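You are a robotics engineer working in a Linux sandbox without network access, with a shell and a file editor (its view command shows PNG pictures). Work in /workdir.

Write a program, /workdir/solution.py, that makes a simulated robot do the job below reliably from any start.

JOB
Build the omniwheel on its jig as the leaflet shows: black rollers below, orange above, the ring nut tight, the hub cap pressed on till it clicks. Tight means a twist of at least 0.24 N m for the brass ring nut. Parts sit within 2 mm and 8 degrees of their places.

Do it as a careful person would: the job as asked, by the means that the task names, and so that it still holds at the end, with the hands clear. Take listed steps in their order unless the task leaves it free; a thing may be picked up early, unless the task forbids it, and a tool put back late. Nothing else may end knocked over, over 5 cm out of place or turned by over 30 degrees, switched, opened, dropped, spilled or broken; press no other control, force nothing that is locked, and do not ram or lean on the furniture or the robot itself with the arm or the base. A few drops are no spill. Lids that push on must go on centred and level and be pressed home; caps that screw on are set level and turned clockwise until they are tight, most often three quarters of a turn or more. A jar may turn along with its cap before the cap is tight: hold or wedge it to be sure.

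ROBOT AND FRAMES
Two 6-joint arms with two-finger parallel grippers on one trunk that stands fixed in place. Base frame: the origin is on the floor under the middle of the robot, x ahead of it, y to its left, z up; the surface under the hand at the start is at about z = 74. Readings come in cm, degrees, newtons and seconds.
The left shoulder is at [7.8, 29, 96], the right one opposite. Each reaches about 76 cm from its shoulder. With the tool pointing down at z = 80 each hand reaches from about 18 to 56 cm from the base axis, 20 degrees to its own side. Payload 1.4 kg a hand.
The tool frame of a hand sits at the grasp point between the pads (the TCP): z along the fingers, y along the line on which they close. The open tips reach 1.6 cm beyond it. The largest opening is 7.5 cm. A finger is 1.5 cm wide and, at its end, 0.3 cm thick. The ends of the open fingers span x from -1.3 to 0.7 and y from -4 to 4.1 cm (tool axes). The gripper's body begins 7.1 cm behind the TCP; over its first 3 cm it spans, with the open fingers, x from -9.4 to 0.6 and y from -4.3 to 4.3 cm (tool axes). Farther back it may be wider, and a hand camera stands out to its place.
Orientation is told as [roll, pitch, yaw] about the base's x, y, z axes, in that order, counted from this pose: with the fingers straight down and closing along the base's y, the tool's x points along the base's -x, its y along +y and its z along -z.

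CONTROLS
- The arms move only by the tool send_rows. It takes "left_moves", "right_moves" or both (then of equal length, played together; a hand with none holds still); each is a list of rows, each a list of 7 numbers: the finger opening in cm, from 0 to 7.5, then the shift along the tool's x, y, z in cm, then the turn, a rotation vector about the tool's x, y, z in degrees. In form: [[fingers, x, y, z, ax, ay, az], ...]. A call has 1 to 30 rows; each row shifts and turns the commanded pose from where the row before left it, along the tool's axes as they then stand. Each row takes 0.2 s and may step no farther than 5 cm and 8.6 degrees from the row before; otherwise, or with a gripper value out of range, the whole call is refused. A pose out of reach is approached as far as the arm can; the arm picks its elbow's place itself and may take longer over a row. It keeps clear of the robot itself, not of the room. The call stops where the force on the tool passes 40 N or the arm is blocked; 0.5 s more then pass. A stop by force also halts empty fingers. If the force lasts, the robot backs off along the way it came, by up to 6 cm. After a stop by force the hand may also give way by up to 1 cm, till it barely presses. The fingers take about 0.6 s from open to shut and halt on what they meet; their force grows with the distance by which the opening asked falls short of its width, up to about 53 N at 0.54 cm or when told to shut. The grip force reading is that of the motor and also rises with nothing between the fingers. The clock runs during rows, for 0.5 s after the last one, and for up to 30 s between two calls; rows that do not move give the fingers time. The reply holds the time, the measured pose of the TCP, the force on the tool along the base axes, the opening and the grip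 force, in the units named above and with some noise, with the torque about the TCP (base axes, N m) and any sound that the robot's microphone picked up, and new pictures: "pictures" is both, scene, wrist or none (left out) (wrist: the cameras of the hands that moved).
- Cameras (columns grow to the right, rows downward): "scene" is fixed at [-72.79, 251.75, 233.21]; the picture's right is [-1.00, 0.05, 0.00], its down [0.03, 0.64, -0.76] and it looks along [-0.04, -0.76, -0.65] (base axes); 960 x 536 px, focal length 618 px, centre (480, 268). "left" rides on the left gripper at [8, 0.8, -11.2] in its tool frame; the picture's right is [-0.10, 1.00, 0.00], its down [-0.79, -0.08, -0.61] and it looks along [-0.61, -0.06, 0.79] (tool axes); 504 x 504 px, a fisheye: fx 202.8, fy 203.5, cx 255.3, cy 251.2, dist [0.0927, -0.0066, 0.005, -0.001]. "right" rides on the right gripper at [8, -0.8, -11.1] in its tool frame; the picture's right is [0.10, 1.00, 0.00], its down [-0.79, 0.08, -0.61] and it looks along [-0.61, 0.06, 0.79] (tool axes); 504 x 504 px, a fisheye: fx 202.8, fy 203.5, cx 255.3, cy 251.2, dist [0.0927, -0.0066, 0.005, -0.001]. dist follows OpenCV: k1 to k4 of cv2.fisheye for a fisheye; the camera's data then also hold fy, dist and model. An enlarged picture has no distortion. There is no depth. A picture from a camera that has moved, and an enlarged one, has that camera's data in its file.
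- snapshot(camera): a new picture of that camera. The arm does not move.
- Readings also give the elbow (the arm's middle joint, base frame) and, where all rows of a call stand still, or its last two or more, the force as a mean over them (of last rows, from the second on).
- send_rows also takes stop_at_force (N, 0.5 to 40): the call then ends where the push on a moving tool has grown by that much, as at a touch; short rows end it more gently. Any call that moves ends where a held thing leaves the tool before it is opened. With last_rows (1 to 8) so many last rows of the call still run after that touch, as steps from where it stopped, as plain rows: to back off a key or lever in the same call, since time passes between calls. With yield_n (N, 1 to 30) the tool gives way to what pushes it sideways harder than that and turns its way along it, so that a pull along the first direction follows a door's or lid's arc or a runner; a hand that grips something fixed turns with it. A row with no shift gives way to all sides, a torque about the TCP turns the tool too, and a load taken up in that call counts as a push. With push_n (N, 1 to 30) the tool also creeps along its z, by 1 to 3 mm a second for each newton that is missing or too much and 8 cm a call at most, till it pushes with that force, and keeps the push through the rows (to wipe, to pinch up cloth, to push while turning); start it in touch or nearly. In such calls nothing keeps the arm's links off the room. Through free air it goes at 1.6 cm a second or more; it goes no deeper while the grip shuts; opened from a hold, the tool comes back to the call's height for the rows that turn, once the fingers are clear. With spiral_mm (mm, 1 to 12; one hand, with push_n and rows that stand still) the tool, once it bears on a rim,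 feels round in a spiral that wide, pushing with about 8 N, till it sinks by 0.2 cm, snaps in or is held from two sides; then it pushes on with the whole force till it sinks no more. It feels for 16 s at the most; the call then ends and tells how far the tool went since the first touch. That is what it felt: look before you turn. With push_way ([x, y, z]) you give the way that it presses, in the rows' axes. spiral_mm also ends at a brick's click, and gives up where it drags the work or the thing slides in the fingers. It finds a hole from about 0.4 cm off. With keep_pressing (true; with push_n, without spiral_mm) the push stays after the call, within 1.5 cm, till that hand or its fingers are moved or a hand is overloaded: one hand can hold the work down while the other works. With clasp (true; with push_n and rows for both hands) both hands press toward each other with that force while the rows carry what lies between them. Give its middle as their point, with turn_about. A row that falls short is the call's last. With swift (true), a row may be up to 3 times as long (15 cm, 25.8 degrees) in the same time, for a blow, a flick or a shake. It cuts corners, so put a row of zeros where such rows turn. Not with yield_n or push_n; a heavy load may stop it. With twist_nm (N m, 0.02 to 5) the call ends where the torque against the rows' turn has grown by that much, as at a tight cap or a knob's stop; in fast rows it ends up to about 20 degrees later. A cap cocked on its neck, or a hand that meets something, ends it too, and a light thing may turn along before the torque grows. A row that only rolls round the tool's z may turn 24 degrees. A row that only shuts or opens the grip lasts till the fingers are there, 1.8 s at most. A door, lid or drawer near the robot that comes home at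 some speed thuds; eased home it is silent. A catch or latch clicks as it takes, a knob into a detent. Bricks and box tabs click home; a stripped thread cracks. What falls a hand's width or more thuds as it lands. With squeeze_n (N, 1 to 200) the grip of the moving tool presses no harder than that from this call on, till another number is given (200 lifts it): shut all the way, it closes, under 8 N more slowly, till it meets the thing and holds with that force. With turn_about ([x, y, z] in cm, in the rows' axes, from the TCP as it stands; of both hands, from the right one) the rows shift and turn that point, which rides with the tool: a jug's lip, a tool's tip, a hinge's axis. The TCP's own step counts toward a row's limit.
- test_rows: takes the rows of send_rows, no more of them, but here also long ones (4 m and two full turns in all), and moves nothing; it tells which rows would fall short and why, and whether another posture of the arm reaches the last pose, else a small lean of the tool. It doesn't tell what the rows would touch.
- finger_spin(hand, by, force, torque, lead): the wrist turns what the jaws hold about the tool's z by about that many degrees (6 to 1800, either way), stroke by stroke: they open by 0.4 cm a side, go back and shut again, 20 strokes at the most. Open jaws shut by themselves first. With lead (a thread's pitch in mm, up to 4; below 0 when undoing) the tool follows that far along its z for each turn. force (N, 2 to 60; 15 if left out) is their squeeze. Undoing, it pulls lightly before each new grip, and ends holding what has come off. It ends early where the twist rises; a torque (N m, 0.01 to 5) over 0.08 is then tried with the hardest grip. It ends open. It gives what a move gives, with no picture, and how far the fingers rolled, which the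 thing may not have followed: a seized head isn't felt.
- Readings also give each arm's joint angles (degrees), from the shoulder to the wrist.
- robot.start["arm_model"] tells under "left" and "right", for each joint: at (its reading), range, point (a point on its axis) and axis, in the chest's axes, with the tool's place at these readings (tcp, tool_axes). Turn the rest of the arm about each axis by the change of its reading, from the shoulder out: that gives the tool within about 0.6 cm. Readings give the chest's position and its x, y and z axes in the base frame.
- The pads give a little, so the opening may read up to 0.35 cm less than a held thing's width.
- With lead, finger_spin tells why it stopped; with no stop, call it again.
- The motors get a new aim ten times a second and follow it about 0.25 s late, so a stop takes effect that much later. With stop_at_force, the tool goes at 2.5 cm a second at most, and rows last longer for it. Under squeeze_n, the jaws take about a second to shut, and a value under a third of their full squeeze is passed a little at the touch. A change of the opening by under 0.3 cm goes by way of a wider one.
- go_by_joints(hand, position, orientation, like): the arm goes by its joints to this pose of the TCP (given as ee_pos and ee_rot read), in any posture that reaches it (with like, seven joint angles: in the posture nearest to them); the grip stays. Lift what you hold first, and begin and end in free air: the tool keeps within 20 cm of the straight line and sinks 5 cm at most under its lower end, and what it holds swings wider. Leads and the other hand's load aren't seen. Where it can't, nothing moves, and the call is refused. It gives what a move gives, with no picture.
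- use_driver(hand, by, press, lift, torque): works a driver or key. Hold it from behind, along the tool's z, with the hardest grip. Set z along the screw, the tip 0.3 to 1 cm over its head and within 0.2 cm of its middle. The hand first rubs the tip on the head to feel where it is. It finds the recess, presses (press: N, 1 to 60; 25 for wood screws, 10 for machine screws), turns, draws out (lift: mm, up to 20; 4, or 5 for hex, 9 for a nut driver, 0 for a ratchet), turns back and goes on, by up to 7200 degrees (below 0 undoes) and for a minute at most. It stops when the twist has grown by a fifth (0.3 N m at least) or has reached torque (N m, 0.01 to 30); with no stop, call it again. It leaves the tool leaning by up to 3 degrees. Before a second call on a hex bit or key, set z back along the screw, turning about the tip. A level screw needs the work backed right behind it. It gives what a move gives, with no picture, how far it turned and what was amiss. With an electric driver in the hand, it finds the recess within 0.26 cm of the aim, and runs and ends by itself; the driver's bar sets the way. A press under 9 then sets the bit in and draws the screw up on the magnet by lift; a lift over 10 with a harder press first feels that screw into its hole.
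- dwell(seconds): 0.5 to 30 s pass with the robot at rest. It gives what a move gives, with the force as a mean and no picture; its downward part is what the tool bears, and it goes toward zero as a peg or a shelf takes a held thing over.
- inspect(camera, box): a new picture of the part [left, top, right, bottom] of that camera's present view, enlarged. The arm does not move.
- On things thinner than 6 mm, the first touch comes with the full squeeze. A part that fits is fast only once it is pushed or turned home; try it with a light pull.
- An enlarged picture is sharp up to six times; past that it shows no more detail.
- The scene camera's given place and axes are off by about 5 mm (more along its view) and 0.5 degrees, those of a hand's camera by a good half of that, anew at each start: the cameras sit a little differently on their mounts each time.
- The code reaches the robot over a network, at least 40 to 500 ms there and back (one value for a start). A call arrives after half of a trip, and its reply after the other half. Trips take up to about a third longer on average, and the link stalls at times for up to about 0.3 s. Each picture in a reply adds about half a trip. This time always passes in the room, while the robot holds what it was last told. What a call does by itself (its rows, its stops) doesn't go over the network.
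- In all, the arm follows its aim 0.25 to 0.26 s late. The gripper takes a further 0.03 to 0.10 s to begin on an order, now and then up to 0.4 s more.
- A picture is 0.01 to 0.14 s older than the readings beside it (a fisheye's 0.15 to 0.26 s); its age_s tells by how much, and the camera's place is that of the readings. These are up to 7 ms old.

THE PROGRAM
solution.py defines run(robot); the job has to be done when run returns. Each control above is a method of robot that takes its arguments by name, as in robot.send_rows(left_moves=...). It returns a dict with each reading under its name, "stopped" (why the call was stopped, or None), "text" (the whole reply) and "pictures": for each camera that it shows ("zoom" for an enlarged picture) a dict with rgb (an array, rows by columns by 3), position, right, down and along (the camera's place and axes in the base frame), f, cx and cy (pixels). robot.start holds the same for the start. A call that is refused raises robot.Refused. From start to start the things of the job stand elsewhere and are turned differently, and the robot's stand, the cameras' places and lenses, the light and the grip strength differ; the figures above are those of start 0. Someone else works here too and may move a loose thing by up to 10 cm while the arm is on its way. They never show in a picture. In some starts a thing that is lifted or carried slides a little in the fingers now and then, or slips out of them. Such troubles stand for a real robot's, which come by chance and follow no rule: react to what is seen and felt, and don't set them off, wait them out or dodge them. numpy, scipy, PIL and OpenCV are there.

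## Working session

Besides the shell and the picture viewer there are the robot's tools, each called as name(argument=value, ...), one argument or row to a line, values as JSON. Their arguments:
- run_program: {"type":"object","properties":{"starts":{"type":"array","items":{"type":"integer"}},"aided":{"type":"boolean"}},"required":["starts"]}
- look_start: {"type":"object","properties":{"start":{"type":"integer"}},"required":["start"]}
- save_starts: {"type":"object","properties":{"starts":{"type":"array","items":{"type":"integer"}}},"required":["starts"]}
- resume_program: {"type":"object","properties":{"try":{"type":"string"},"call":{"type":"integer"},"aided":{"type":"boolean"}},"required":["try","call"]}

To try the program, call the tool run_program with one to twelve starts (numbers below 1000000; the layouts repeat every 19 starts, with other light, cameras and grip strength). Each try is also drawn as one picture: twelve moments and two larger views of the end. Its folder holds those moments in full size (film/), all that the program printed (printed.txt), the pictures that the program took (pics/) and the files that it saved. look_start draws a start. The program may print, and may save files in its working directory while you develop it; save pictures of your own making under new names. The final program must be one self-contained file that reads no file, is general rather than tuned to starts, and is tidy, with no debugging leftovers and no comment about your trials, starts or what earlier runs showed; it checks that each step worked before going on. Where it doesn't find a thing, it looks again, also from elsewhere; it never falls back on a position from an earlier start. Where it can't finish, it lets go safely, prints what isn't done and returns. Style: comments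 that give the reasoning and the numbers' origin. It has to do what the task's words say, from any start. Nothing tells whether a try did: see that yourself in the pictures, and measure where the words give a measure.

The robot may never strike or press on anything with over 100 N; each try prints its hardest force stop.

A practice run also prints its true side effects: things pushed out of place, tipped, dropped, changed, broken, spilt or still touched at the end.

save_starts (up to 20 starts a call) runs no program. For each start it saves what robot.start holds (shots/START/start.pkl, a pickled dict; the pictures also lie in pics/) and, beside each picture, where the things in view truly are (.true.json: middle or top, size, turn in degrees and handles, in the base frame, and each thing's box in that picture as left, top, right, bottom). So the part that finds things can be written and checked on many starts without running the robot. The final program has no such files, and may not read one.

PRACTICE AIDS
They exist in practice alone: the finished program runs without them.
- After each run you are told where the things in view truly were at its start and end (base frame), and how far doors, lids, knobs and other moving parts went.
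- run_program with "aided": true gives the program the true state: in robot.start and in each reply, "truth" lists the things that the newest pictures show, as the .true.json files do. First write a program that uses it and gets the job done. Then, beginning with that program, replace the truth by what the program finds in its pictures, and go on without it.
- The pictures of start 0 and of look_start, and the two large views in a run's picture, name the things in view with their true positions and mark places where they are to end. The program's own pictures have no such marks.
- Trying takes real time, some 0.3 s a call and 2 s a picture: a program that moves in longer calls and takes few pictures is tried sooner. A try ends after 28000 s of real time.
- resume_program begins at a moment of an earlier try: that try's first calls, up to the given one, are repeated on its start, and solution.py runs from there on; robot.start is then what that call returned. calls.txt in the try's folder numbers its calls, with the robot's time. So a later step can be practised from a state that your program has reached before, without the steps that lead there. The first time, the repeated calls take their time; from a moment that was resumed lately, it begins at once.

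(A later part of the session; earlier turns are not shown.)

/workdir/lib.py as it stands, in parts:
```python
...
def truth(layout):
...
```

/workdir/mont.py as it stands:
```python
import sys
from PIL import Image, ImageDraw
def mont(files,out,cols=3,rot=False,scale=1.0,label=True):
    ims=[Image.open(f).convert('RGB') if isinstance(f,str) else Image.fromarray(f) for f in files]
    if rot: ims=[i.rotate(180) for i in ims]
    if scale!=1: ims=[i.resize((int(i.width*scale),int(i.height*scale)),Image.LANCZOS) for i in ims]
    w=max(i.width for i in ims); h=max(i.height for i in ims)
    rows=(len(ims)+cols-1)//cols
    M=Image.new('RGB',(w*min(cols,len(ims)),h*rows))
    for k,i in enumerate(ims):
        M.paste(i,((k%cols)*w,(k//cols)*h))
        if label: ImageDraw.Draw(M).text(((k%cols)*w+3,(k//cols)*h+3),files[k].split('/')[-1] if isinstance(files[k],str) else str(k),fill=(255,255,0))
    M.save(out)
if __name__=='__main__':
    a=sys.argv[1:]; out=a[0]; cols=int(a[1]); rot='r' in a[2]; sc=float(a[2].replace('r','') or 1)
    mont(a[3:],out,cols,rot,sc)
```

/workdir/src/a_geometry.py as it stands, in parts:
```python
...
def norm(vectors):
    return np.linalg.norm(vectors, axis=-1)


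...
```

```bash
cd /workdir && cat lib.py dev_run.py | head -220; cat src/c_zkinds.py
```

```text
import glob, glob as _g, pickle, time, sys, os, json, re
for _f in sorted(_g.glob('/workdir/src/[a-y]_*.py'))+['/workdir/dev_head.py']: exec(compile(open(_f).read(),_f,'exec'))
from mont import mont
np.set_printoptions(precision=2,suppress=True,linewidth=220)
class R0: start=pickle.load(open('/workdir/shots/0/start.pkl','rb'))
def truth(layout):
    out={}
    for f in _g.glob('/workdir/shots/%d/pics/*.true.json'%layout):
        j=json.load(open(f)); j=j if isinstance(j,list) else next(v for v in j.values() if isinstance(v,list))
        for t in j:
            if 'centre' in t: out[(t['name'],tuple(np.round(t['centre'],1)))]=t.get('yaw',0)
    for f in _g.glob('/workdir/runs/007_start%d/out.pkl'%(layout+19)):
        for c in pickle.load(open(f,'rb')):
            for t in c['truth']: out[(t['name'],tuple(np.round(t['centre'],1)))]=t.get('yaw',0)
    res=[]
    for (n,c),y in out.items():
        if not any(n==m and norm(np.array(c)-d)<.5 for m,d,_ in res): res.append((n,np.array(c),y))
    return res
_run = run
def do_job(assembler, robot):
    global Assembler
    A = Assembler; 
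    for stage in (assembler.build, assembler.clear_off):
        try: stage()
        except (Unfinished, robot.Refused) as trouble: print("Stopped:", trouble)
    print("missing", [k.name for k in assembler.missing()])
def run(robot):
    global NOTES
    NOTES = open('notes.txt', 'w')
    robot = Spy(robot)
    try: main(robot)
    except Exception: print(traceback.format_exc()[-250:]); traceback.print_exc(file=NOTES)
    note('END real %.0f wait %.0f' % (time.time() - robot.t0, robot.wait))
    dump()


# ---------------------------------------------------------------- how each kind of thing is found, held and fitted

# The outline of a finger's pad, as in FINGER_SOLID.
PAD_OUTLINE = along_path(np.array([[0.6, 0, -1], [0.6, 0, TIP], [-0.62, 0, TIP], [-2.85, 0, -1]]))[:, :3]


class Grip:
    """A way to hold a part: the tool's pose in the part's frame, and the width between the pads."""

    def __init__(self, tool, width, cost=0.0):
        self.tool, self.width, self.cost = tool, width, cost


def pitched_grips(point, yaws, depth, width, cost=0.0, pitches=(-30, -15, 0, 10, 20, 28, 35, 42, 48, 53)):
    """Grips with a level closing line and the fingertips sunk by depth below the point, evenly on both sides of it."""
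    grips = []
    for pitch in pitches:
        turn = ry(-pitch) @ DOWN
        ahead, _, up = apply(turn, PAD_OUTLINE).T
        sunk = ahead[up < up.min() + depth]
        tool = shift(-(sunk.min() + sunk.max()) / 2, 0, -up.min() - depth) @ turn
        grips += [Grip(shift(*point) @ rz(yaw) @ tool, width, cost) for yaw in yaws]
    return grips


def yaws(step, span=360):
    return np.array([rz(yaw) for yaw in np.arange(0, span, step)])


class Look:
    """One way a thing may lie. spots: (height, radius of its colour, radius at which that colour has ended);
    poses: the turns to try in a close picture; floors: the heights of what it may lie on;
    rarity: by how much this look has to fit better than the usual one to be believed."""

    def __init__(self, spots, poses, floors=(0,), rarity=0.0):
        self.spots, self.poses, self.floors, self.rarity = spots, poses, floors, rarity


class Kind:
    """turns: those that leave the part as it is. seats: its places in the frame of its holder, the part that takes it.
    mouth, entry: how far over its seat the close fit begins, and where it is clear of the work altogether.
    drops: the least and the greatest height over its seat at which it is let go. weight: in N.
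    leeway: how far aside, along its x and y, it may seem in its seat, by the fit's play and the picture's error."""

    def __init__(self, name, shape, colour, looks, count=1, turns=None, grips=(), holder=None, seats=(),
                 mouth=0.0, entry=0.0, drops=(0.0, 0.2), weight=0.1, leeway=(0.16, 0.16)):
        self.name, self.shape, self.colour, self.looks, self.count = name, shape, colour, looks, count
        self.turns, self.grips, self.holder, self.seats = turns, grips, holder, seats
        self.mouth, self.entry, self.drops, self.weight, self.leeway = mouth, entry, drops, weight, leeway


# The heights and widths in this section are those of the models above.
SHAFT_TOP, STUD_TOP, SOCKET_DEPTH = 5.7, 8.32, 0.55
THREAD = 0.85           # the nut slides down the stud to this height over its seat; the rest takes six turns
EASY_COST = 12          # a part that can't be picked and fitted for less is first laid ready in a better place
ONLY_TO_FETCH = 30      # the cost of a grip that is good for moving a part, but not for fitting it
FLOORS = (0, 0.8, 2)    # a small part may lie on the table, on the jig's plate or on a disc


def fallen_grips(pose, point, depth, width):
    """Grips for a part that lies the wrong way up. Taken at one steep pitch and set down at the opposite one, it makes a quarter turn."""
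    grips = pitched_grips(point, [0, 180], depth, width, pitches=(0, 25, 38, 50))
    return [Grip(inv(pose) @ grip.tool, width, ONLY_TO_FETCH) for grip in grips]


def disc_kind(name, shape, colour, face, grips, tooth, height):
    """A disc whose seat is at this height on the hub. Pinching its nearest tooth reaches 4.6 cm farther."""
    by_tooth = pitched_grips((*polar(4.6, [tooth])[0], face), [tooth + 180], min(face - 0.25, 1), 2.57, ONLY_TO_FETCH, (35, 42, 48))
    return Kind(name, shape, colour, [Look([(face, 4.5, 5.8)], yaws(6, 60))], 1, yaws(60), grips + by_tooth,
                WHEEL_HUB, [shift(z=height)], SHAFT_TOP - height, STUD_TOP - height, weight=0.6, leeway=(0.35, 0.35))


def roller_kind(colour, holder, face, turned):
    """A roller is held round its barrel or by the ends of its pins. The fingers can't enter the disc, so
    they take it by their very tips, which lets its barrel into the pocket before they open.
    Out of a tight corner it is fetched by one half of the barrel; out of a groove, by its top or askew by the pins."""
    by_pins = rz(90) @ DOWN @ shift(-0.2, 0, 0.35 - TIP)
    grips = pitched_grips((0, 0, 0), [0], 0.55, 2.0) + [Grip(by_pins, 3.2)]
    for point in ((-0.8, 0, 0), (0.8, 0, 0), (0, 0, 0.45)):
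        grips += pitched_grips(point, [0], 0.55, 2.0, EASY_COST, (0, 20, 35, 48))
    grips += pitched_grips((0, 0, 0.8), [0], 0.55, 1.94, ONLY_TO_FETCH, (0, 20, 35, 48))
    grips += [Grip(rz(askew) @ by_pins @ shift(0.3), 3.2, EASY_COST) for askew in (-12, 0, 12)]
    # Beyond 60 degrees round the barrel, the lower finger would be in the table or the disc.
    turns = np.array([rz(flip) @ rx(roll) for flip in (0, 180) for roll in range(-60, 61, 6)])
    seats = [turn @ rz(turned) @ shift(AXLE_RADIUS, 0, face - SLOT_DEPTH + PIN_RADIUS) @ rz(90) for turn in yaws(60)]
    lying = Look([(1.1, 0.8, 2.2)], shift(z=1) @ yaws(12, 180), FLOORS)
    leaning_on_a_pin = Look([], shift(z=1.38) @ yaws(20) @ ry(52), rarity=0.1)
    stuck_on_end = Look([], shift(z=1.1) @ yaws(360) @ ry(90), rarity=0.1)
    return Kind(colour + " roller", ROLLER, colour, [lying, leaning_on_a_pin, stuck_on_end], 6, turns, grips,
                holder, seats, 1.25, 1.25, (0.22, 1.0), leeway=(0.3, 0.19))


FIXED_JIG = Kind("jig", JIG, "dark", [Look([(0.9, 5, 7.5)], yaws(6, 180))])
FIXED_RACK = Kind("rack", RACK, "pale", [Look([(0.5, 5.5, 8.5)], yaws(4, 180))], 2)
HUB_TOPPLED = shift(3.5, 0, 1.77) @ ry(-97)
WHEEL_HUB = Kind("hub", HUB, "plain",
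                 [Look([(7.6, 0.6, 2.2), (6.2, 0.6, 2.6), (0.5, 1.8, 3)], yaws(10, 60), FLOORS[:2]),
                  Look([(1.3, 4, 4.8), (1.3, 0.9, 4.8)], yaws(10) @ HUB_TOPPLED, rarity=0.05)], 1, yaws(60),
                 pitched_grips((0, 0, 5.5), [90], 1.8, 2.2) + fallen_grips(HUB_TOPPLED, (0, 0, 1.35), 0.9, 2.45)
                 + fallen_grips(HUB_TOPPLED @ rz(30), (0.5, 0, 1.4), 0.45, 2.2),
                 FIXED_JIG, [shift(z=3.0 - SOCKET_DEPTH) @ rz(30)], SOCKET_DEPTH, SOCKET_DEPTH, weight=0.8)
GREY_DISC = disc_kind("grey disc", GREY, "pale", 1.3, pitched_grips((0, 0, 1.3), [90], 0.95, 2 * POCKET_FLOOR), 30, 0.7)
WHITE_DISC = disc_kind("white disc", WHITE, "pale", 2.15, pitched_grips((0, 0, 2.15), [0], 0.95, 2 * POCKET_FLOOR), 0, 2.0)
BLUE_DISC = disc_kind("blue disc", BLUE, "blue", 0.9, pitched_grips((0, 0, 2.5), [90], 1.2, 3.5), 0, 4.18)
BLACK_ROLLER = roller_kind("black", GREY_DISC, 1.3, 0)
ORANGE_ROLLER = roller_kind("orange", WHITE_DISC, 2.15, 30)
NUT_ON_EDGE = shift(0.45, 0, 1.68) @ ry(-90)
RING_NUT = Kind("ring nut", NUT, "brass",
                [Look([(0.8, 1.6, 2.6)], yaws(360), FLOORS), Look([], yaws(15, 180) @ NUT_ON_EDGE, rarity=0.1)], 1, yaws(10),
                pitched_grips((0, 0, 0.9), [0], 0.68, 3.36) + fallen_grips(NUT_ON_EDGE, (-0.3, 0, 1.68), 0.6, 3.36),
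                WHEEL_HUB, [shift(z=6.7)], 1.62, 1.62, (THREAD, THREAD), 0.4)
CAP_ON_EDGE, CAP_OVERTURNED = shift(0.6, 0, 1.2) @ ry(-90), shift(z=1.2) @ ry(180)
# The soft wrist can press the cap home only with the hand fairly upright, so steeper grips serve just to fetch it.
HUB_CAP = Kind("hub cap", CAP, "red",
               [Look([(1, 0.9, 2.2)], yaws(360), FLOORS), Look([], yaws(15) @ CAP_ON_EDGE, rarity=0.1),
                Look([], yaws(360) @ CAP_OVERTURNED)], 1, yaws(10),
               pitched_grips((0, 0, 1.2), [0], 0.85, 2.4, pitches=(-15, 0, 10, 18, 25))
               + pitched_grips((0, 0, 1.2), [0], 0.85, 2.4, ONLY_TO_FETCH)
               + fallen_grips(CAP_ON_EDGE, (-0.4, 0, 1.2), 0.6, 2.4) + fallen_grips(CAP_OVERTURNED, (0, 0, 1.2), 0.7, 2.4),
               WHEEL_HUB, [shift(z=7.8)], 0.55, 0.55, (0.15, 0.15))     # it slides on to 0.3 cm over its seat, and is pressed from there
LEAFLET = [WHEEL_HUB, GREY_DISC, BLACK_ROLLER, WHITE_DISC, ORANGE_ROLLER, BLUE_DISC, RING_NUT, HUB_CAP]
# Large things are looked for first, since they hide and carry the small ones.
SEARCH_ORDER = [FIXED_RACK, WHITE_DISC, GREY_DISC, BLUE_DISC, WHEEL_HUB, RING_NUT, HUB_CAP, ORANGE_ROLLER, BLACK_ROLLER]
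```

```bash
cd /workdir && sed -n 1,95p runs/050_start193/calls.txt | cut -c1-130 | grep -v send_rows; ls runs/050_start193/pics | head -70 | tr '\n' ' '
```

```text
2 4.0 s go_by_joints
4 6.2 s inspect
6 9.4 s snapshot
7 9.9 s inspect
9 12.7 s snapshot
10 13.2 s inspect
12 16.3 s snapshot
13 16.9 s inspect
15 19.7 s snapshot
17 22.6 s snapshot
19 25.0 s inspect
21 28.1 s inspect
23 33.1 s go_by_joints
25 35.8 s inspect
27 38.9 s snapshot
28 39.5 s inspect
30 42.6 s snapshot
31 43.1 s inspect
33 46.4 s snapshot
35 49.0 s snapshot
37 51.8 s snapshot
38 52.4 s inspect
40 55.5 s inspect
42 58.6 s inspect
44 63.0 s inspect
46 66.4 s inspect
48 69.5 s inspect
49 70.6 s inspect
51 74.6 s inspect
53 78.2 s inspect
55 82.2 s inspect
57 86.2 s inspect
59 91.2 s go_by_joints
61 94.1 s inspect
62 95.4 s inspect
64 100.0 s inspect
65 101.1 s inspect
66 103.3 s inspect
68 107.3 s inspect
70 111.6 s inspect
72 115.0 s inspect
74 119.8 s inspect
75 121.3 s inspect
76 122.7 s inspect
78 126.8 s inspect
80 130.7 s inspect
82 135.0 s inspect
84 137.6 s inspect
86 141.9 s inspect
88 145.7 s inspect
000_left.json 000_left.png 000_right.json 000_right.png 000_scene.json 000_scene.png 005_zoom.json 005_zoom.png 007_left.json 007_left.png 008_zoom.json 008_zoom.png 011_left.json 011_left.png 012_zoom.json 012_zoom.png 014_left.json 014_left.png 015_zoom.json 015_zoom.png 018_left.json 018_left.png 020_left.json 020_left.png 023_zoom.json 023_zoom.png 025_zoom.json 025_zoom.png 030_zoom.json 030_zoom.png 033_right.json 033_right.png 034_zoom.json 034_zoom.png 036_right.json 036_right.png 037_zoom.json 037_zoom.png 040_right.json 040_right.png 042_right.json 042_right.png 045_right.json 045_right.png 046_zoom.json 046_zoom.png 048_zoom.json 048_zoom.png 051_zoom.json 051_zoom.png 053_zoom.json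 053_zoom.png 056_zoom.json 056_zoom.png 058_zoom.json 058_zoom.png 059_zoom.json 059_zoom.png 062_zoom.json 062_zoom.png 064_zoom.json 064_zoom.png 067_zoom.json 067_zoom.png 069_zoom.json 069_zoom.png 074_zoom.json 074_zoom.png 075_zoom.json 075_zoom.png 
```

```bash
cd /workdir && ls runs/050_start193/o0[78]*; python mont.py m.jpg 3 0.7 runs/050_start193/o078_measure.jpg runs/050_start193/o082_measure.jpg runs/050_start193/o084_measure.jpg runs/050_start193/pics/007_left.png runs/050_start193/pics/011_left.png runs/050_start193/pics/033_right.png; cat src/i_job.py
```

```text
runs/050_start193/o070_measure.jpg
runs/050_start193/o072_measure.jpg
runs/050_start193/o074_measure.jpg
runs/050_start193/o075_measure.jpg
runs/050_start193/o076_measure.jpg
runs/050_start193/o078_measure.jpg
runs/050_start193/o080_measure.jpg
runs/050_start193/o082_measure.jpg
runs/050_start193/o084_measure.jpg
runs/050_start193/o086_refine.jpg
runs/050_start193/o088_refine.jpg


# ---------------------------------------------------------------- taking parts and setting them down

SQUEEZE = 20        # ample for parts that weigh under 1 N
SLOWLY = 0.3        # cm a row: at this speed, meeting the table or the work is a light touch
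IN_HAND = np.array([0.3, 0.04, 0.3, 3, 6, 2])       # how far a held part may be off its planned pose, in tool axes
ON_THE_WORK = np.array([0.3, 0.3, 0.3, 5, 5, 5])
READY_SPOT = np.array([36, 0, TABLE_Z])             # both hands can stand upright here and turn every way


class Handler(Cell):

    def lose(self, thing, near):
        """Forgets where the thing was and looks for it round this point."""
        self.things.remove(thing)
        known = len(self.things)
        self.search_near([thing.kind], near)
        for found in self.things[known:]:
            found.tried_grips = thing.tried_grips[-1:]

    def confirm(self, thing):
        """Looks whether the thing is still in its place, and searches round about if it isn't."""
        arm = self.nearer_arm(thing.middle)
        there = self.refine(arm, self.look(arm, thing.middle, thing.kind.shape.radius + 2, 24, screens=self.bodies(thing)), thing)
        if not there:
            self.lose(thing, thing.middle)
        return there

    def pick_up(self, thing, pick):
        """False if the last look finds the thing moved, or if the fingers don't close on it as planned."""
        arm, planned = pick.arm, thing.pose
        arm.opening = pick.opening
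        self.travel(arm, raised(pick.tool, HOVER), descent=1)
        thing.tried_grips.append(pick.grip)
        if not self.refine(arm, arm.zoom((thing.middle, thing.kind.shape.radius + 1.5)), thing):
            return False
        thing.pose = most_like(thing.pose @ thing.kind.turns, planned)
        moved = difference(planned, thing.pose)
        if norm(moved[:3]) > 1.1 or norm(moved[3:]) > 10:      # more than a sighting errs, so the planned clearances are void
            return False
        tool = thing.pose @ inv(planned) @ pick.tool
        arm.settle(raised(tool, 1.7), 0.15)
        if arm.settle(tool, 0.1, SLOWLY) > 0.3:
            return False
        arm.set_fingers(0, squeeze_n=SQUEEZE)
        if not -0.4 < arm.gap - pick.grip.width < 0.25:         # the pads give by up to 0.35 cm
            arm.set_fingers(pick.opening)
            return False
        self.held, self.in_hand, self.grip = thing, inv(pick.grip.tool), pick.grip
        arm.burden = thing.kind.weight
        if norm(thing.lean) > 6:
            # It may be wedged. Set level, if the hand has room for that, it comes away without taking anything along.
            level = nudged(thing.pose, [0, 0, 0, *-thing.lean]) @ inv(thing.pose) @ tool
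            if posture_costs(arm, level[None], 1.3)[0] < np.inf and palm_cost(self, level, self.bodies()) < 5:
                tool = level
            for height in (0.3, 1.3):
                arm.glide(raised(tool, height), SLOWLY, swing=3)
        return True

    def let_go(self, arm):
        arm.set_fingers(self.grip.width + (LET_GO if self.held.kind.shape is ROLLER else 1.4))
        self.held.pose, self.held.covariance = arm.pose @ self.in_hand, np.diag(ON_THE_WORK ** 2)
        self.held, arm.burden = None, 0.0
        # Leaning fingers that rose straight up would hook the part, so they first draw back along their length.
        arm.glide(arm.pose @ shift(z=-1.3))

    def free_spots(self, thing):
        """A few places with room all round, near the spot that suits both hands best; the more upright, the better."""
        # One grip can give a fallen part a good quarter turn.
        righted = next(look for look in thing.kind.looks if tilt_of(thing.look.poses[0]) - tilt_of(look.poses[0]) < 100)
        ways = [(rz(yaw) @ look.poses[0], 45 * (look is not righted) + 10 * (abs(yaw) > 45))
                for look in dict.fromkeys([righted, thing.look]) for yaw in (-100, -40, 0, 40, 100)]
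        size = norm(apply(thing.look.poses[0], thing.kind.shape.edges[:, :3])[:, :2]).max()
        room = GRID_STEP * cv2.distanceTransform(np.uint8(self.roof(thing) < 0.1), cv2.DIST_L2, 5) + 1.5 - size
        costs = 0.25 * norm(GRID - READY_SPOT) + 1.5 * np.maximum(4 - room, 0)
        # Not in a tight spot, at the table's near edge, or where it would hinder the work on the jig.
        costs[(room < 1.2) | (GRID[..., 0] < 27 + size) | (norm(GRID - self.jig.pose[:3, 3]) < 10 + size)] = 99
        seats, seat_costs = [], []
        for _ in range(6):
            spot = GRID.reshape(-1, 3)[costs.argmin()]
            seats += [shift(*spot) @ pose for pose, _ in ways]
            seat_costs += [costs.min() + cost for _, cost in ways]
            costs[norm(GRID - spot) < 8] = 99
        return Target(seats, seat_costs, HOVER, (0.0, 1.0))

    def set_down(self, arm, place):
        thing = self.held
        self.travel(arm, raised(place.tool, place.drop + 1.2), descent=1)
        arm.glide(raised(place.tool, place.drop - 0.1), SLOWLY)
        self.check_held(arm)
        self.let_go(arm)
        thing.pose, thing.laid_ready, thing.tried_grips = place.pose, True, []

    def put_away(self, arm):
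        """Lays the held part on a free spot: level, or as it hangs if it has turned too far in the fingers for that."""
        spots = self.free_spots(self.held)
        _, place = best_place(self, arm, self.held, Grip(inv(self.in_hand), self.grip.width), spots, ANY_COST)
        if place is None:
            spot = spots.seats[0][:3, 3]
            tool = shift(*spot) @ tool_turn(heading_to(arm, spot), 20)
            place = Place(tool, self.lift_needed(arm, tool) - HEADROOM + 0.3, 0, spots.seats[0])
        self.set_down(arm, place)

    def draw_near(self, thing):
        """Presses lightly on a part that is beyond the grip's reach and draws it toward the shoulder."""
        reach = reach_over(self, thing)
        if reach is None:
            return False
        (arm, tool, beyond), planned = reach, thing.middle
        arm.opening = 0
        self.travel(arm, raised(tool, 1.2), descent=1)
        self.refine(arm, arm.zoom((thing.middle, thing.kind.shape.radius + 1.5)), thing)
        if norm(thing.middle - planned) > 1:
            return True
        tool, inward = shift(*(thing.middle - planned)) @ tool, unit((arm.base - planned) * [1, 1, 0])
        stroke = 4 * inward
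        if thing.kind.shape is ROLLER:
            # Across its axis it rolls, at half the finger's speed; the stroke ends before the tip is over its crest.
            axis = thing.pose[:3, 0]
            across = 2 * max(beyond - 0.3, 0)
            stroke = across * inward + (4 - across) * (axis @ inward) * axis
        arm.settle(raised(tool, 0.4), 0.15)
        arm.glide(tool, press=2)
        arm.glide(shift(*stroke) @ tool, stride=0.4, press=2)
        arm.glide(raised(arm.pose, 1.5))
        thing.pose, thing.covariance = shift(*stroke / 2) @ thing.pose, np.diag(ON_THE_TABLE ** 2)
        return True

    def move_aside(self, thing, depth=0):
        """Lays the thing on a free spot, or takes a step toward that. False if nothing can be done."""
        distance = norm((thing.middle - self.nearer_arm(thing.middle).base)[:2])
        # Near the end of the reach only the fingertips get at a part, and each grip that fails pushes it farther off.
        if thing.tried_grips and distance > 60 and self.draw_near(thing):
            thing.tried_grips = []
            return True
        spots = self.free_spots(thing)
        plan = make_plan(self, thing, spots, ANY_COST)
        if plan:
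            if self.pick_up(thing, plan[0]):
                self.set_down(self.working, plan[1])
            return True
        blocker = in_the_way(self, thing, spots) if depth < 2 else None
        if blocker and (not self.confirm(blocker) or self.move_aside(blocker, depth + 1)):
            return True
        return distance > 45 and self.draw_near(thing)
```

View /workdir/m.jpg

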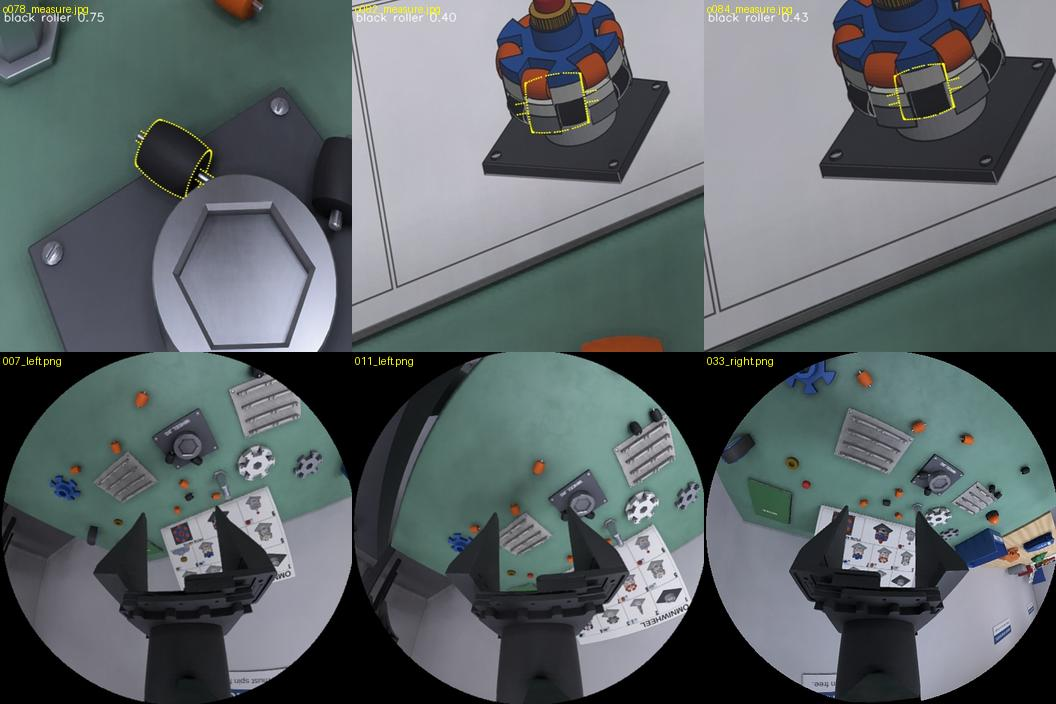

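```bash
cd /workdir && cat > t40.py <<'E'
from lib import *
T={l:truth(l) for l in range(19)}
rows=[]
for f in sorted(glob.glob('runs/04[4-9]_start*/notes.txt')+glob.glob('runs/050_start*/notes.txt')):
    s=int(re.search(r'start(\d+)',f).group(1))
    for line in open(f):
        if 'survey lacks' in line: break
        m=re.match(r'\[(\d+) \d+\]\s+measure (.*) (left|right) \[(.*)\] \[(.*)\] tilt (\S+) sup (\S+) col (\S+)',line)
        if m:
            p=np.array(m.group(5).split(),float); k=m.group(2)
            d=min([norm((p-c)[:2]) for n,c,y in T[s%19] if k.split()[0] in n and k.split()[-1] in n] or [99])
            rows.append((k,float(m.group(7)),float(m.group(8)),d,f[5:-10],m.group(1),p))
print(set(n for n,c,y in T[3]))
for k in sorted(set(r[0] for r in rows)):
    R=[r for r in rows if r[0]==k]
    t=np.array([r[1:3] for r in R if r[3]<3.5]); 
    if len(t): print(k,len(t),'true sup',np.percentile(t[:,0],[0,1,5,50]),'col',np.percentile(t[:,1],[0,1,5,50]))
    for r in R:
        if r[1]>.40 and r[2]>.40 and (r[3]>=3.5 or r[1]<.52 or r[2]<.6) and 'disc' not in k and 'rack' not in k: print('   ',r)
E
python t40.py | cut -c1-170 | head -90
```

```text
{'brass ring nut', 'blue top disc', 'red hub cap', 'grey lower disc', 'orange barrel roller', 'wheel hub', 'black barrel roller', 'white middle disc'}
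black roller 292 true sup [0.3  0.39 0.51 0.73] col [0.76 0.85 0.91 0.97]
    ('black roller', 0.51, 0.97, np.float64(1.2254386969571356), '047_start162', '77', array([37.06, 25.79, 75.03]))
    ('black roller', 0.48, 0.97, np.float64(1.3083195328359185), '047_start163', '77', array([46.06, 14.91, 75.84]))
    ('black roller', 0.5, 0.96, np.float64(0.9425497334358532), '047_start166', '68', array([44.82, 31.  , 75.22]))
    ('black roller', 0.49, 0.95, np.float64(2.133541656495135), '048_start172', '77', array([26.04, 20.12, 75.  ]))
    ('black roller', 0.43, 0.65, np.float64(11.99143861261025), '048_start172', '79', array([76.59,  7.65, 75.42]))
    ('black roller', 0.49, 0.97, np.float64(0.310161248385416), '048_start173', '78', array([52.09,  6.99, 76.02]))
    ('black roller', 0.5, 0.91, np.float64(2.2999347816840388), '048_start176', '57', array([50.56, -2.29, 74.92]))
    ('black roller', 0.51, 0.85, np.float64(1.8257053431482284), '048_start176', '70', array([58.94, 10.76, 74.91]))
    ('black roller', 0.49, 0.91, np.float64(2.3228000344411948), '048_start176', '79', array([50.35, 12.77, 75.49]))
    ('black roller', 0.46, 0.95, np.float64(0.23409399821439253), '048_start2001', '81', array([48.52, -9.58, 75.68]))
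    ('black roller', 0.47, 0.97, np.float64(0.3689173349139363), '048_start2001', '83', array([48.4 , -9.49, 75.66]))
    ('black roller', 0.43, 0.62, np.float64(11.931424893951265), '048_start30002', '81', array([76.5 ,  7.57, 75.45]))
    ('black roller', 0.41, 0.46, np.float64(12.962168028535972), '049_start174', '92', array([73.43, -5.33, 75.76]))
    ('black roller', 0.51, 0.92, np.float64(0.9980981915623348), '049_start185', '66', array([44.69, 30.99, 75.34]))
    ('black roller', 0.48, 0.95, np.float64(1.2131364309095647), '049_start186', '76', array([30.34,  4.79, 75.09]))
    ('black roller', 0.51, 0.98, np.float64(0.402616442783948), '050_start192', '82', array([52.2 ,  6.91, 76.14]))
    ('black roller', 0.43, 0.49, np.float64(19.604808083732927), '050_start193', '84', array([82.08,  7.41, 74.87]))
blue disc 48 true sup [0.66 0.66 0.67 0.72] col [0.98 0.98 1.   1.  ]
grey disc 97 true sup [0.59 0.59 0.59 0.64] col [0.82 0.82 0.87 0.95]
hub 49 true sup [0.47 0.47 0.49 0.58] col [0.59 0.6  0.61 0.77]
    ('hub', 0.47, 0.72, np.float64(0.7638062581571363), '047_start160', '71', array([56.55,  9.23, 74.16]))
    ('hub', 0.5, 0.68, np.float64(1.0850345616615171), '047_start175', '48', array([ 63.88, -19.97,  74.11]))
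    ('hub', 0.48, 0.67, np.float64(2.3613555429032735), '048_start176', '47', array([ 62.14, -19.28,  74.06]))
    ('hub', 0.49, 0.84, np.float64(0.9831073186585546), '048_start2001', '45', array([ 53.73, -33.96,  74.02]))
    ('hub', 0.52, 0.59, np.float64(0.7032780389006914), '049_start171', '65', array([60.05,  8.81, 74.14]))
    ('hub', 0.51, 0.77, np.float64(0.6481512169239507), '049_start179', '68', array([56.59,  9.1 , 74.08]))
    ('hub', 0.51, 0.88, np.float64(1.5901257811883938), '049_start180', '67', array([37.68, 13.39, 74.04]))
    ('hub', 0.51, 0.67, np.float64(2.07152118019584), '049_start185', '46', array([ 64.74, -24.06,  74.07]))
hub cap 10 true sup [0.74 0.74 0.74 0.81] col [0.97 0.97 0.97 0.98]
    ('hub cap', 0.71, 0.98, 99, '047_start158', '49', array([ 30.14, -28.58,  74.1 ]))
    ('hub cap', 0.69, 0.87, 99, '047_start160', '50', array([29.93, -9.2 , 73.97]))
    ('hub cap', 0.74, 0.97, 99, '047_start161', '46', array([ 47.42, -26.23,  74.02]))
    ('hub cap', 0.72, 0.92, 99, '047_start162', '50', array([ 37.35, -18.54,  74.04]))
    ('hub cap', 0.8, 1.0, 99, '047_start163', '65', array([68.05,  6.01, 73.98]))
    ('hub cap', 0.68, 0.92, 99, '047_start164', '48', array([39.56, -5.24, 74.  ]))
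    ('hub cap', 0.74, 0.85, 99, '047_start166', '48', array([35.17, -7.47, 74.01]))
    ('hub cap', 0.78, 0.95, 99, '047_start168', '52', array([38.91, -6.25, 74.04]))
    ('hub cap', 0.77, 0.99, 99, '047_start169', '49', array([ 63.81, -24.13,  73.95]))
    ('hub cap', 0.74, 1.0, 99, '047_start170', '51', array([ 49.96, -37.86,  74.02]))
    ('hub cap', 0.67, 0.97, 99, '048_start1000', '47', array([39.55, -5.24, 74.01]))
    ('hub cap', 0.74, 1.0, 99, '048_start167', '51', array([ 49.01, -27.03,  74.  ]))
    ('hub cap', 0.66, 0.82, 99, '048_start171', '52', array([32.43, -5.11, 74.01]))
    ('hub cap', 0.66, 0.98, 99, '048_start172', '56', array([38.31, -8.23, 74.06]))
    ('hub cap', 0.75, 1.0, 99, '048_start173', '47', array([ 70.61, -25.9 ,  74.  ]))
    ('hub cap', 0.77, 1.0, 99, '048_start184', '46', array([ 58.22, -18.62,  73.98]))
    ('hub cap', 0.69, 1.0, 99, '048_start2001', '48', array([ 30.04, -28.28,  74.11]))
    ('hub cap', 0.68, 0.96, 99, '048_start30002', '57', array([38.24, -8.18, 74.06]))
    ('hub cap', 0.74, 1.0, 99, '048_start400003', '51', array([ 48.96, -27.12,  74.01]))
    ('hub cap', 0.7, 0.99, 99, '048_start77777', '48', array([ 37.13, -18.51,  74.01]))
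    ('hub cap', 0.74, 0.74, 99, '049_start171', '47', array([32.36, -5.12, 74.  ]))
    ('hub cap', 0.71, 0.93, 99, '049_start177', '48', array([ 30.08, -28.51,  74.03]))
    ('hub cap', 0.67, 0.92, 99, '049_start179', '50', array([29.82, -9.18, 74.01]))
    ('hub cap', 0.72, 1.0, 99, '049_start180', '46', array([ 47.41, -26.25,  74.05]))
    ('hub cap', 0.75, 0.96, 99, '049_start181', '50', array([ 37.23, -18.58,  74.03]))
    ('hub cap', 0.79, 0.99, 99, '049_start182', '67', array([68.23,  6.04, 74.02]))
    ('hub cap', 0.68, 0.97, 99, '049_start183', '48', array([39.48, -5.33, 73.99]))
    ('hub cap', 0.73, 0.89, 99, '049_start185', '48', array([35.19, -7.53, 74.03]))
    ('hub cap', 0.74, 0.99, 99, '049_start186', '51', array([ 48.96, -27.2 ,  74.02]))
    ('hub cap', 0.79, 0.95, 99, '049_start187', '50', array([38.96, -6.3 , 74.01]))
    ('hub cap', 0.82, 0.98, 99, '050_start188', '49', array([ 63.8 , -24.17,  73.97]))
    ('hub cap', 0.73, 1.0, 99, '050_start189', '51', array([ 49.85, -37.84,  74.03]))
    ('hub cap', 0.75, 0.89, 99, '050_start190', '47', array([32.3 , -5.11, 74.  ]))
    ('hub cap', 0.66, 0.97, 99, '050_start191', '59', array([38.28, -8.16, 74.07]))
    ('hub cap', 0.77, 0.99, 99, '050_start192', '54', array([ 70.75, -25.94,  74.05]))
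    ('hub cap', 0.83, 1.0, 99, '050_start203', '46', array([ 58.5 , -18.72,  74.  ]))
    ('hub cap', 0.75, 1.0, 99, '050_start60001', '50', array([ 49.77, -37.94,  73.97]))
    ('hub cap', 0.73, 1.0, 99, '050_start987654', '51', array([ 49.08, -27.05,  74.01]))
orange roller 278 true sup [0.43 0.53 0.58 0.74] col [0.93 0.95 0.95 0.97]
    ('orange roller', 0.6, 0.98, np.float64(13.278591792806946), '047_start164', '52', array([46.33, -2.21, 75.12]))
    ('orange roller', 0.78, 0.96, np.float64(7.248724025647547), '047_start168', '54', array([55.94, -5.08, 74.94]))
    ('orange roller', 0.43, 0.95, np.float64(1.2509996003196804), '047_start170', '52', array([47.51, -8.67, 75.  ]))
    ('orange roller', 0.58, 0.97, np.float64(13.495125045734108), '048_start1000', '54', array([46.5 , -2.02, 75.03]))
    ('orange roller', 0.69, 0.98, np.float64(4.083772765470676), '048_start172', '63', array([ 61.64, -44.64,  75.07]))
    ('orange roller', 0.76, 0.98, np.float64(3.9760533195619976), '048_start172', '66', array([ 30.69, -39.37,  75.12]))
    ('orange roller', 0.66, 0.98, np.float64(4.062142291943995), '048_start30002', '66', array([ 61.67, -44.71,  75.09]))
    ('orange roller', 0.76, 0.98, np.float64(3.960025252444733), '048_start30002', '68', array([ 30.67, -39.47,  75.1 ]))
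    ('orange roller', 0.5, 0.98, np.float64(1.1112605455067688), '049_start171', '48', array([ 60.07, -27.3 ,  74.98]))
    ('orange roller', 0.62, 0.98, np.float64(13.239671446074484), '049_start183', '52', array([46.15, -2.22, 75.1 ]))
    ('orange roller', 0.82, 0.97, np.float64(7.454562361399895), '049_start187', '53', array([55.89, -4.88, 74.99]))
    ('orange roller', 0.67, 0.98, np.float64(4.244360964856789), '050_start191', '65', array([ 61.55, -45.09,  75.19]))
    ('orange roller', 0.74, 0.98, np.float64(3.8579787454054224), '050_start191', '69', array([ 30.74, -39.58,  75.15]))
ring nut 22 true sup [0.6  0.6  0.61 0.68] col [0.98 0.98 0.98 1.  ]
    ('ring nut', 0.88, 1.0, 99, '047_start158', '47', array([ 47.16, -45.25,  74.04]))
    ('ring nut', 0.67, 0.99, 99, '047_start160', '48', array([ 45.48, -30.5 ,  74.06]))
    ('ring nut', 0.68, 0.98, 99, '047_start162', '66', array([43.31,  3.12, 74.11]))
    ('ring nut', 0.8, 1.0, 99, '047_start163', '46', array([ 49.72, -24.21,  73.98]))
    ('ring nut', 0.82, 1.0, 99, '047_start166', '47', array([ 55.27, -28.81,  73.99]))
    ('ring nut', 0.66, 0.97, 99, '047_start169', '48', array([42.71, -7.85, 74.01]))
```

```bash
cd /workdir && grep -n "measure black\|survey lacks\|INSTALLED\|PLAN black" runs/049_start174/notes.txt | cut -c1-150 | head -60; for f in runs/04[4-9]_start*/notes.txt runs/050*/notes.txt; do grep -m1 "survey lacks" $f | grep -v "lacks *$" | sed "s|^|$f |"; done; python - <<'E'
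from lib import *
for n,c,y in truth(3): print(n,c,y)
E
```

```text
20:[57 78]  measure black roller right [ 57. -38.  74.] [ 58.46 -37.54  75.01] tilt 0.01 sup 0.21 col 1.0
30:[72 102]  measure black roller left [63.   2.5 74. ] [63.28  2.53 75.02] tilt 0.04 sup 0.76 col 0.99
31:[74 106]  measure black roller left [29.  29.5 74. ] [28.82 29.82 75.01] tilt 0.07 sup 0.79 col 0.98
32:[75 106]  measure black roller left [40.5 32.  74. ] [40.3  32.54 75.12] tilt 10.54 sup 0.76 col 0.95
33:[76 106]  measure black roller left [40.5 26.5 74. ] [40.04 26.98 75.  ] tilt 0.0 sup 0.3 col 0.88
34:[78 112]  measure black roller left [52.5  9.5 74.8] [52.28  9.48 75.83] tilt 0.52 sup 0.77 col 0.98
38:[82 121]  measure black roller left [75. 10. 76.] [75.45  8.4  78.08] tilt 5.82 sup 0.34 col 0.4
39:[84 124]  measure black roller left [75. 10. 76.] [81.76  7.04 74.81] tilt 0.01 sup 0.36 col 0.45
40:[86 127]  measure black roller left [49.   4.5 74. ] [48.59  4.67 75.84] tilt 0.27 sup 0.69 col 0.98
41:[88 130]  measure black roller left [75.   7.5 74.8] [78.43  5.97 74.94] tilt 0.06 sup 0.25 col 0.41
42:[92 140]  measure black roller right [75.  -5.5 74.8] [73.43 -5.33 75.76] tilt 49.88 sup 0.41 col 0.46
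43:[94 143]  measure black roller right [75.  -5.5 74.8] [74.51 -6.87 76.13] tilt 7.36 sup 0.28 col 0.19
44:[104 165]  measure black roller right [75.5 -5.5 74.8] [75.9  -7.24 74.99] tilt 0.07 sup 0.29 col 0.13
45:[106 169]  measure black roller right [ 57.5 -38.   74. ] [ 57.87 -38.42  74.87] tilt 8.86 sup 0.19 col 0.97
46:[107 169]  measure black roller right [ 58.5 -42.5  76. ] [ 58.41 -42.03  75.08] tilt 0.01 sup 0.21 col 0.32
47:[107 169] !survey lacks black roller
49:[111 179] PLAN black roller [48.65  4.83 75.83] left w 2.0 open 3.5 drop 0.0 p10/r1 p10/r0 seat 1 [-13.34  -9.44   1.  ] 0.2s
60:[124 204] PLAN black roller [52.19  9.42 75.81] left w 2.0 open 3.5 drop 0.0 p9/r0 p10/r0 seat 1 [-16.34 -14.94   1.  ] 0.6s
103:[163 273] INSTALLED hub
134:[188 324] INSTALLED grey disc
136:[190 328] PLAN black roller [34.62 -0.02 75.1 ] left w 2.0 open 3.5 drop 0.22 p48/r-0 p34/r42 seat 3 [-3.41 -2.1   4.17] 0.9s
137:[192 332]  measure black roller left [34.62 -0.02 74.1 ] [42.36 -6.74 75.02] tilt 0.15 sup 0.22 col 0.29
140:[194 336]  measure black roller left [34.62 -0.02 74.1 ] [37.21 -1.53 74.99] tilt 0.01 sup 0.05 col 0.0
142:[199 341]  measure black roller left [29.5  1.5 74. ] [29.72  1.58 75.  ] tilt 0.05 sup 0.7 col 0.98
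143:[200 341]  measure black roller left [44.5 12.  76. ] [45.77 12.14 76.91] tilt 0.45 sup 0.29 col 0.96
144:[204 353]  measure black roller right [73.  -4.5 76. ] [75.42 -5.46 77.87] tilt 12.49 sup 0.29 col 0.04
145:[208 364]  measure black roller left [75.5  9.5 76. ] [75.4   8.07 78.11] tilt 10.01 sup 0.35 col 0.45
146:[210 367]  measure black roller left [75.5  9.5 76. ] [83.24  6.67 74.98] tilt 0.64 sup 0.36 col 0.47
147:[212 371]  measure black roller left [46.5  13.   78.45] [45.1  13.38 78.48] tilt 0.08 sup 0.38 col 0.25
148:[216 380]  measure black roller right [31.5 -5.5 74. ] [31.51 -5.51 75.09] tilt 0.07 sup 0.47 col 0.96
150:[216 380] PLAN black roller [31.48 -5.52 75.13] left w 2.0 open 3.5 drop 0.22 p27/r-6 p20/r42 seat 3 [-3.41 -2.1   4.17] 0.9s
192:[248 441] INSTALLED black roller
194:[250 445] PLAN black roller [28.75 29.78 75.01] left w 2.0 open 3.5 drop 0.22 p-0/r6 p-0/r36 seat 2 [-3.61  1.72  4.17] 0.7s
219:[268 479] INSTALLED black roller
221:[270 483] PLAN black roller [40.26 32.36 75.11] left w 2.0 open 3.5 drop 0.26 p45/r0 p28/r-36 seat 1 [-0.3   3.99  4.17] 0.3s
253:[294 527] INSTALLED black roller
255:[296 532] PLAN black roller [29.57  1.56 75.08] right w 2.0 open 3.5 drop 0.22 p-0/r6 p-0/r36 seat 4 [ 0.09 -4.    4.17] 1.8s
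289:[323 583] INSTALLED black roller
291:[325 589] PLAN black roller [63.11  2.41 75.09] left w 3.2 open 4.7 drop 0.81 p42/r-0 p12/r0 seat 5 [ 3.54 -1.86  4.17] 2.0s
338:[364 657] INSTALLED black roller
347:[402 715]  measure black roller left [40.5 27.  74. ] [40.22 26.75 75.34] tilt 52.25 sup 0.64 col 0.99
348:[402 715] !survey lacks
350:[404 719] PLAN black roller [40.15 26.75 75.34] NONE 0.6s
351:[404 719] PLAN black roller [40.15 26.75 75.34] left w 2.0 open 3.5 drop 0.0 p37/r4 p-15/r0 seat 1 [-13.34  -9.44   1.  ] 0.2s
352:[406 723]  measure black roller left [40.15 26.75 73.96] [40.11 26.83 75.46] tilt 58.14 sup 0.67 col 0.97
364:[418 750] PLAN black roller [34.65 -0.43 75.02] left w 2.0 open 3.5 drop 0.26 p35/r-0 p28/r-36 seat 0 [3.4  2.11 4.17] 3.1s
403:[446 799] INSTALLED black roller
440:[478 864] INSTALLED white disc
468:[500 907] INSTALLED orange roller
509:[533 972] INSTALLED orange roller
540:[556 1016] INSTALLED orange roller
573:[582 1070] INSTALLED orange roller
620:[620 1145] INSTALLED orange roller
664:[658 1229] INSTALLED orange roller
693:[684 1287] INSTALLED blue disc
809:[795 1578] INSTALLED ring nut
860:[844 1671] INSTALLED hub cap
runs/048_start171/notes.txt [106 171] !survey lacks white disc
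runs/049_start174/notes.txt [107 169] !survey lacks black roller
wheel hub [60.9 13.  78.2] -122.0
grey lower disc [69.4 39.4 74.6] 130.0
white middle disc [61.  22.8 75.1] -98.0
blue top disc [ 37.5 -25.1  75.3] 18.0
black barrel roller [48.7  5.3 75.8] 129.0
black barrel roller [40.9 27.5 75.4] -37.0
black barrel roller [52.4  9.9 75.8] -154.0
black barrel roller [29.7 30.8 75. ] -28.0
black barrel roller [41.2 33.1 75.1] -177.0
black barrel roller [63.1  2.5 75. ] 100.0
orange barrel roller [67.3  9.5 75. ] 68.0
orange barrel roller [57.7  3.6 75. ] 15.0
orange barrel roller [35.9  7.9 75. ] 116.0
orange barrel roller [66.3 -3.8 75. ] -28.0
orange barrel roller [ 36.6 -15.4  75. ] -121.0
orange barrel roller [39.8 -2.7 75. ] 149.0
brass ring nut [ 59.6 -26.1  74.4] 39.0
red hub cap [ 66.  -21.9  74.6] -132.0
```

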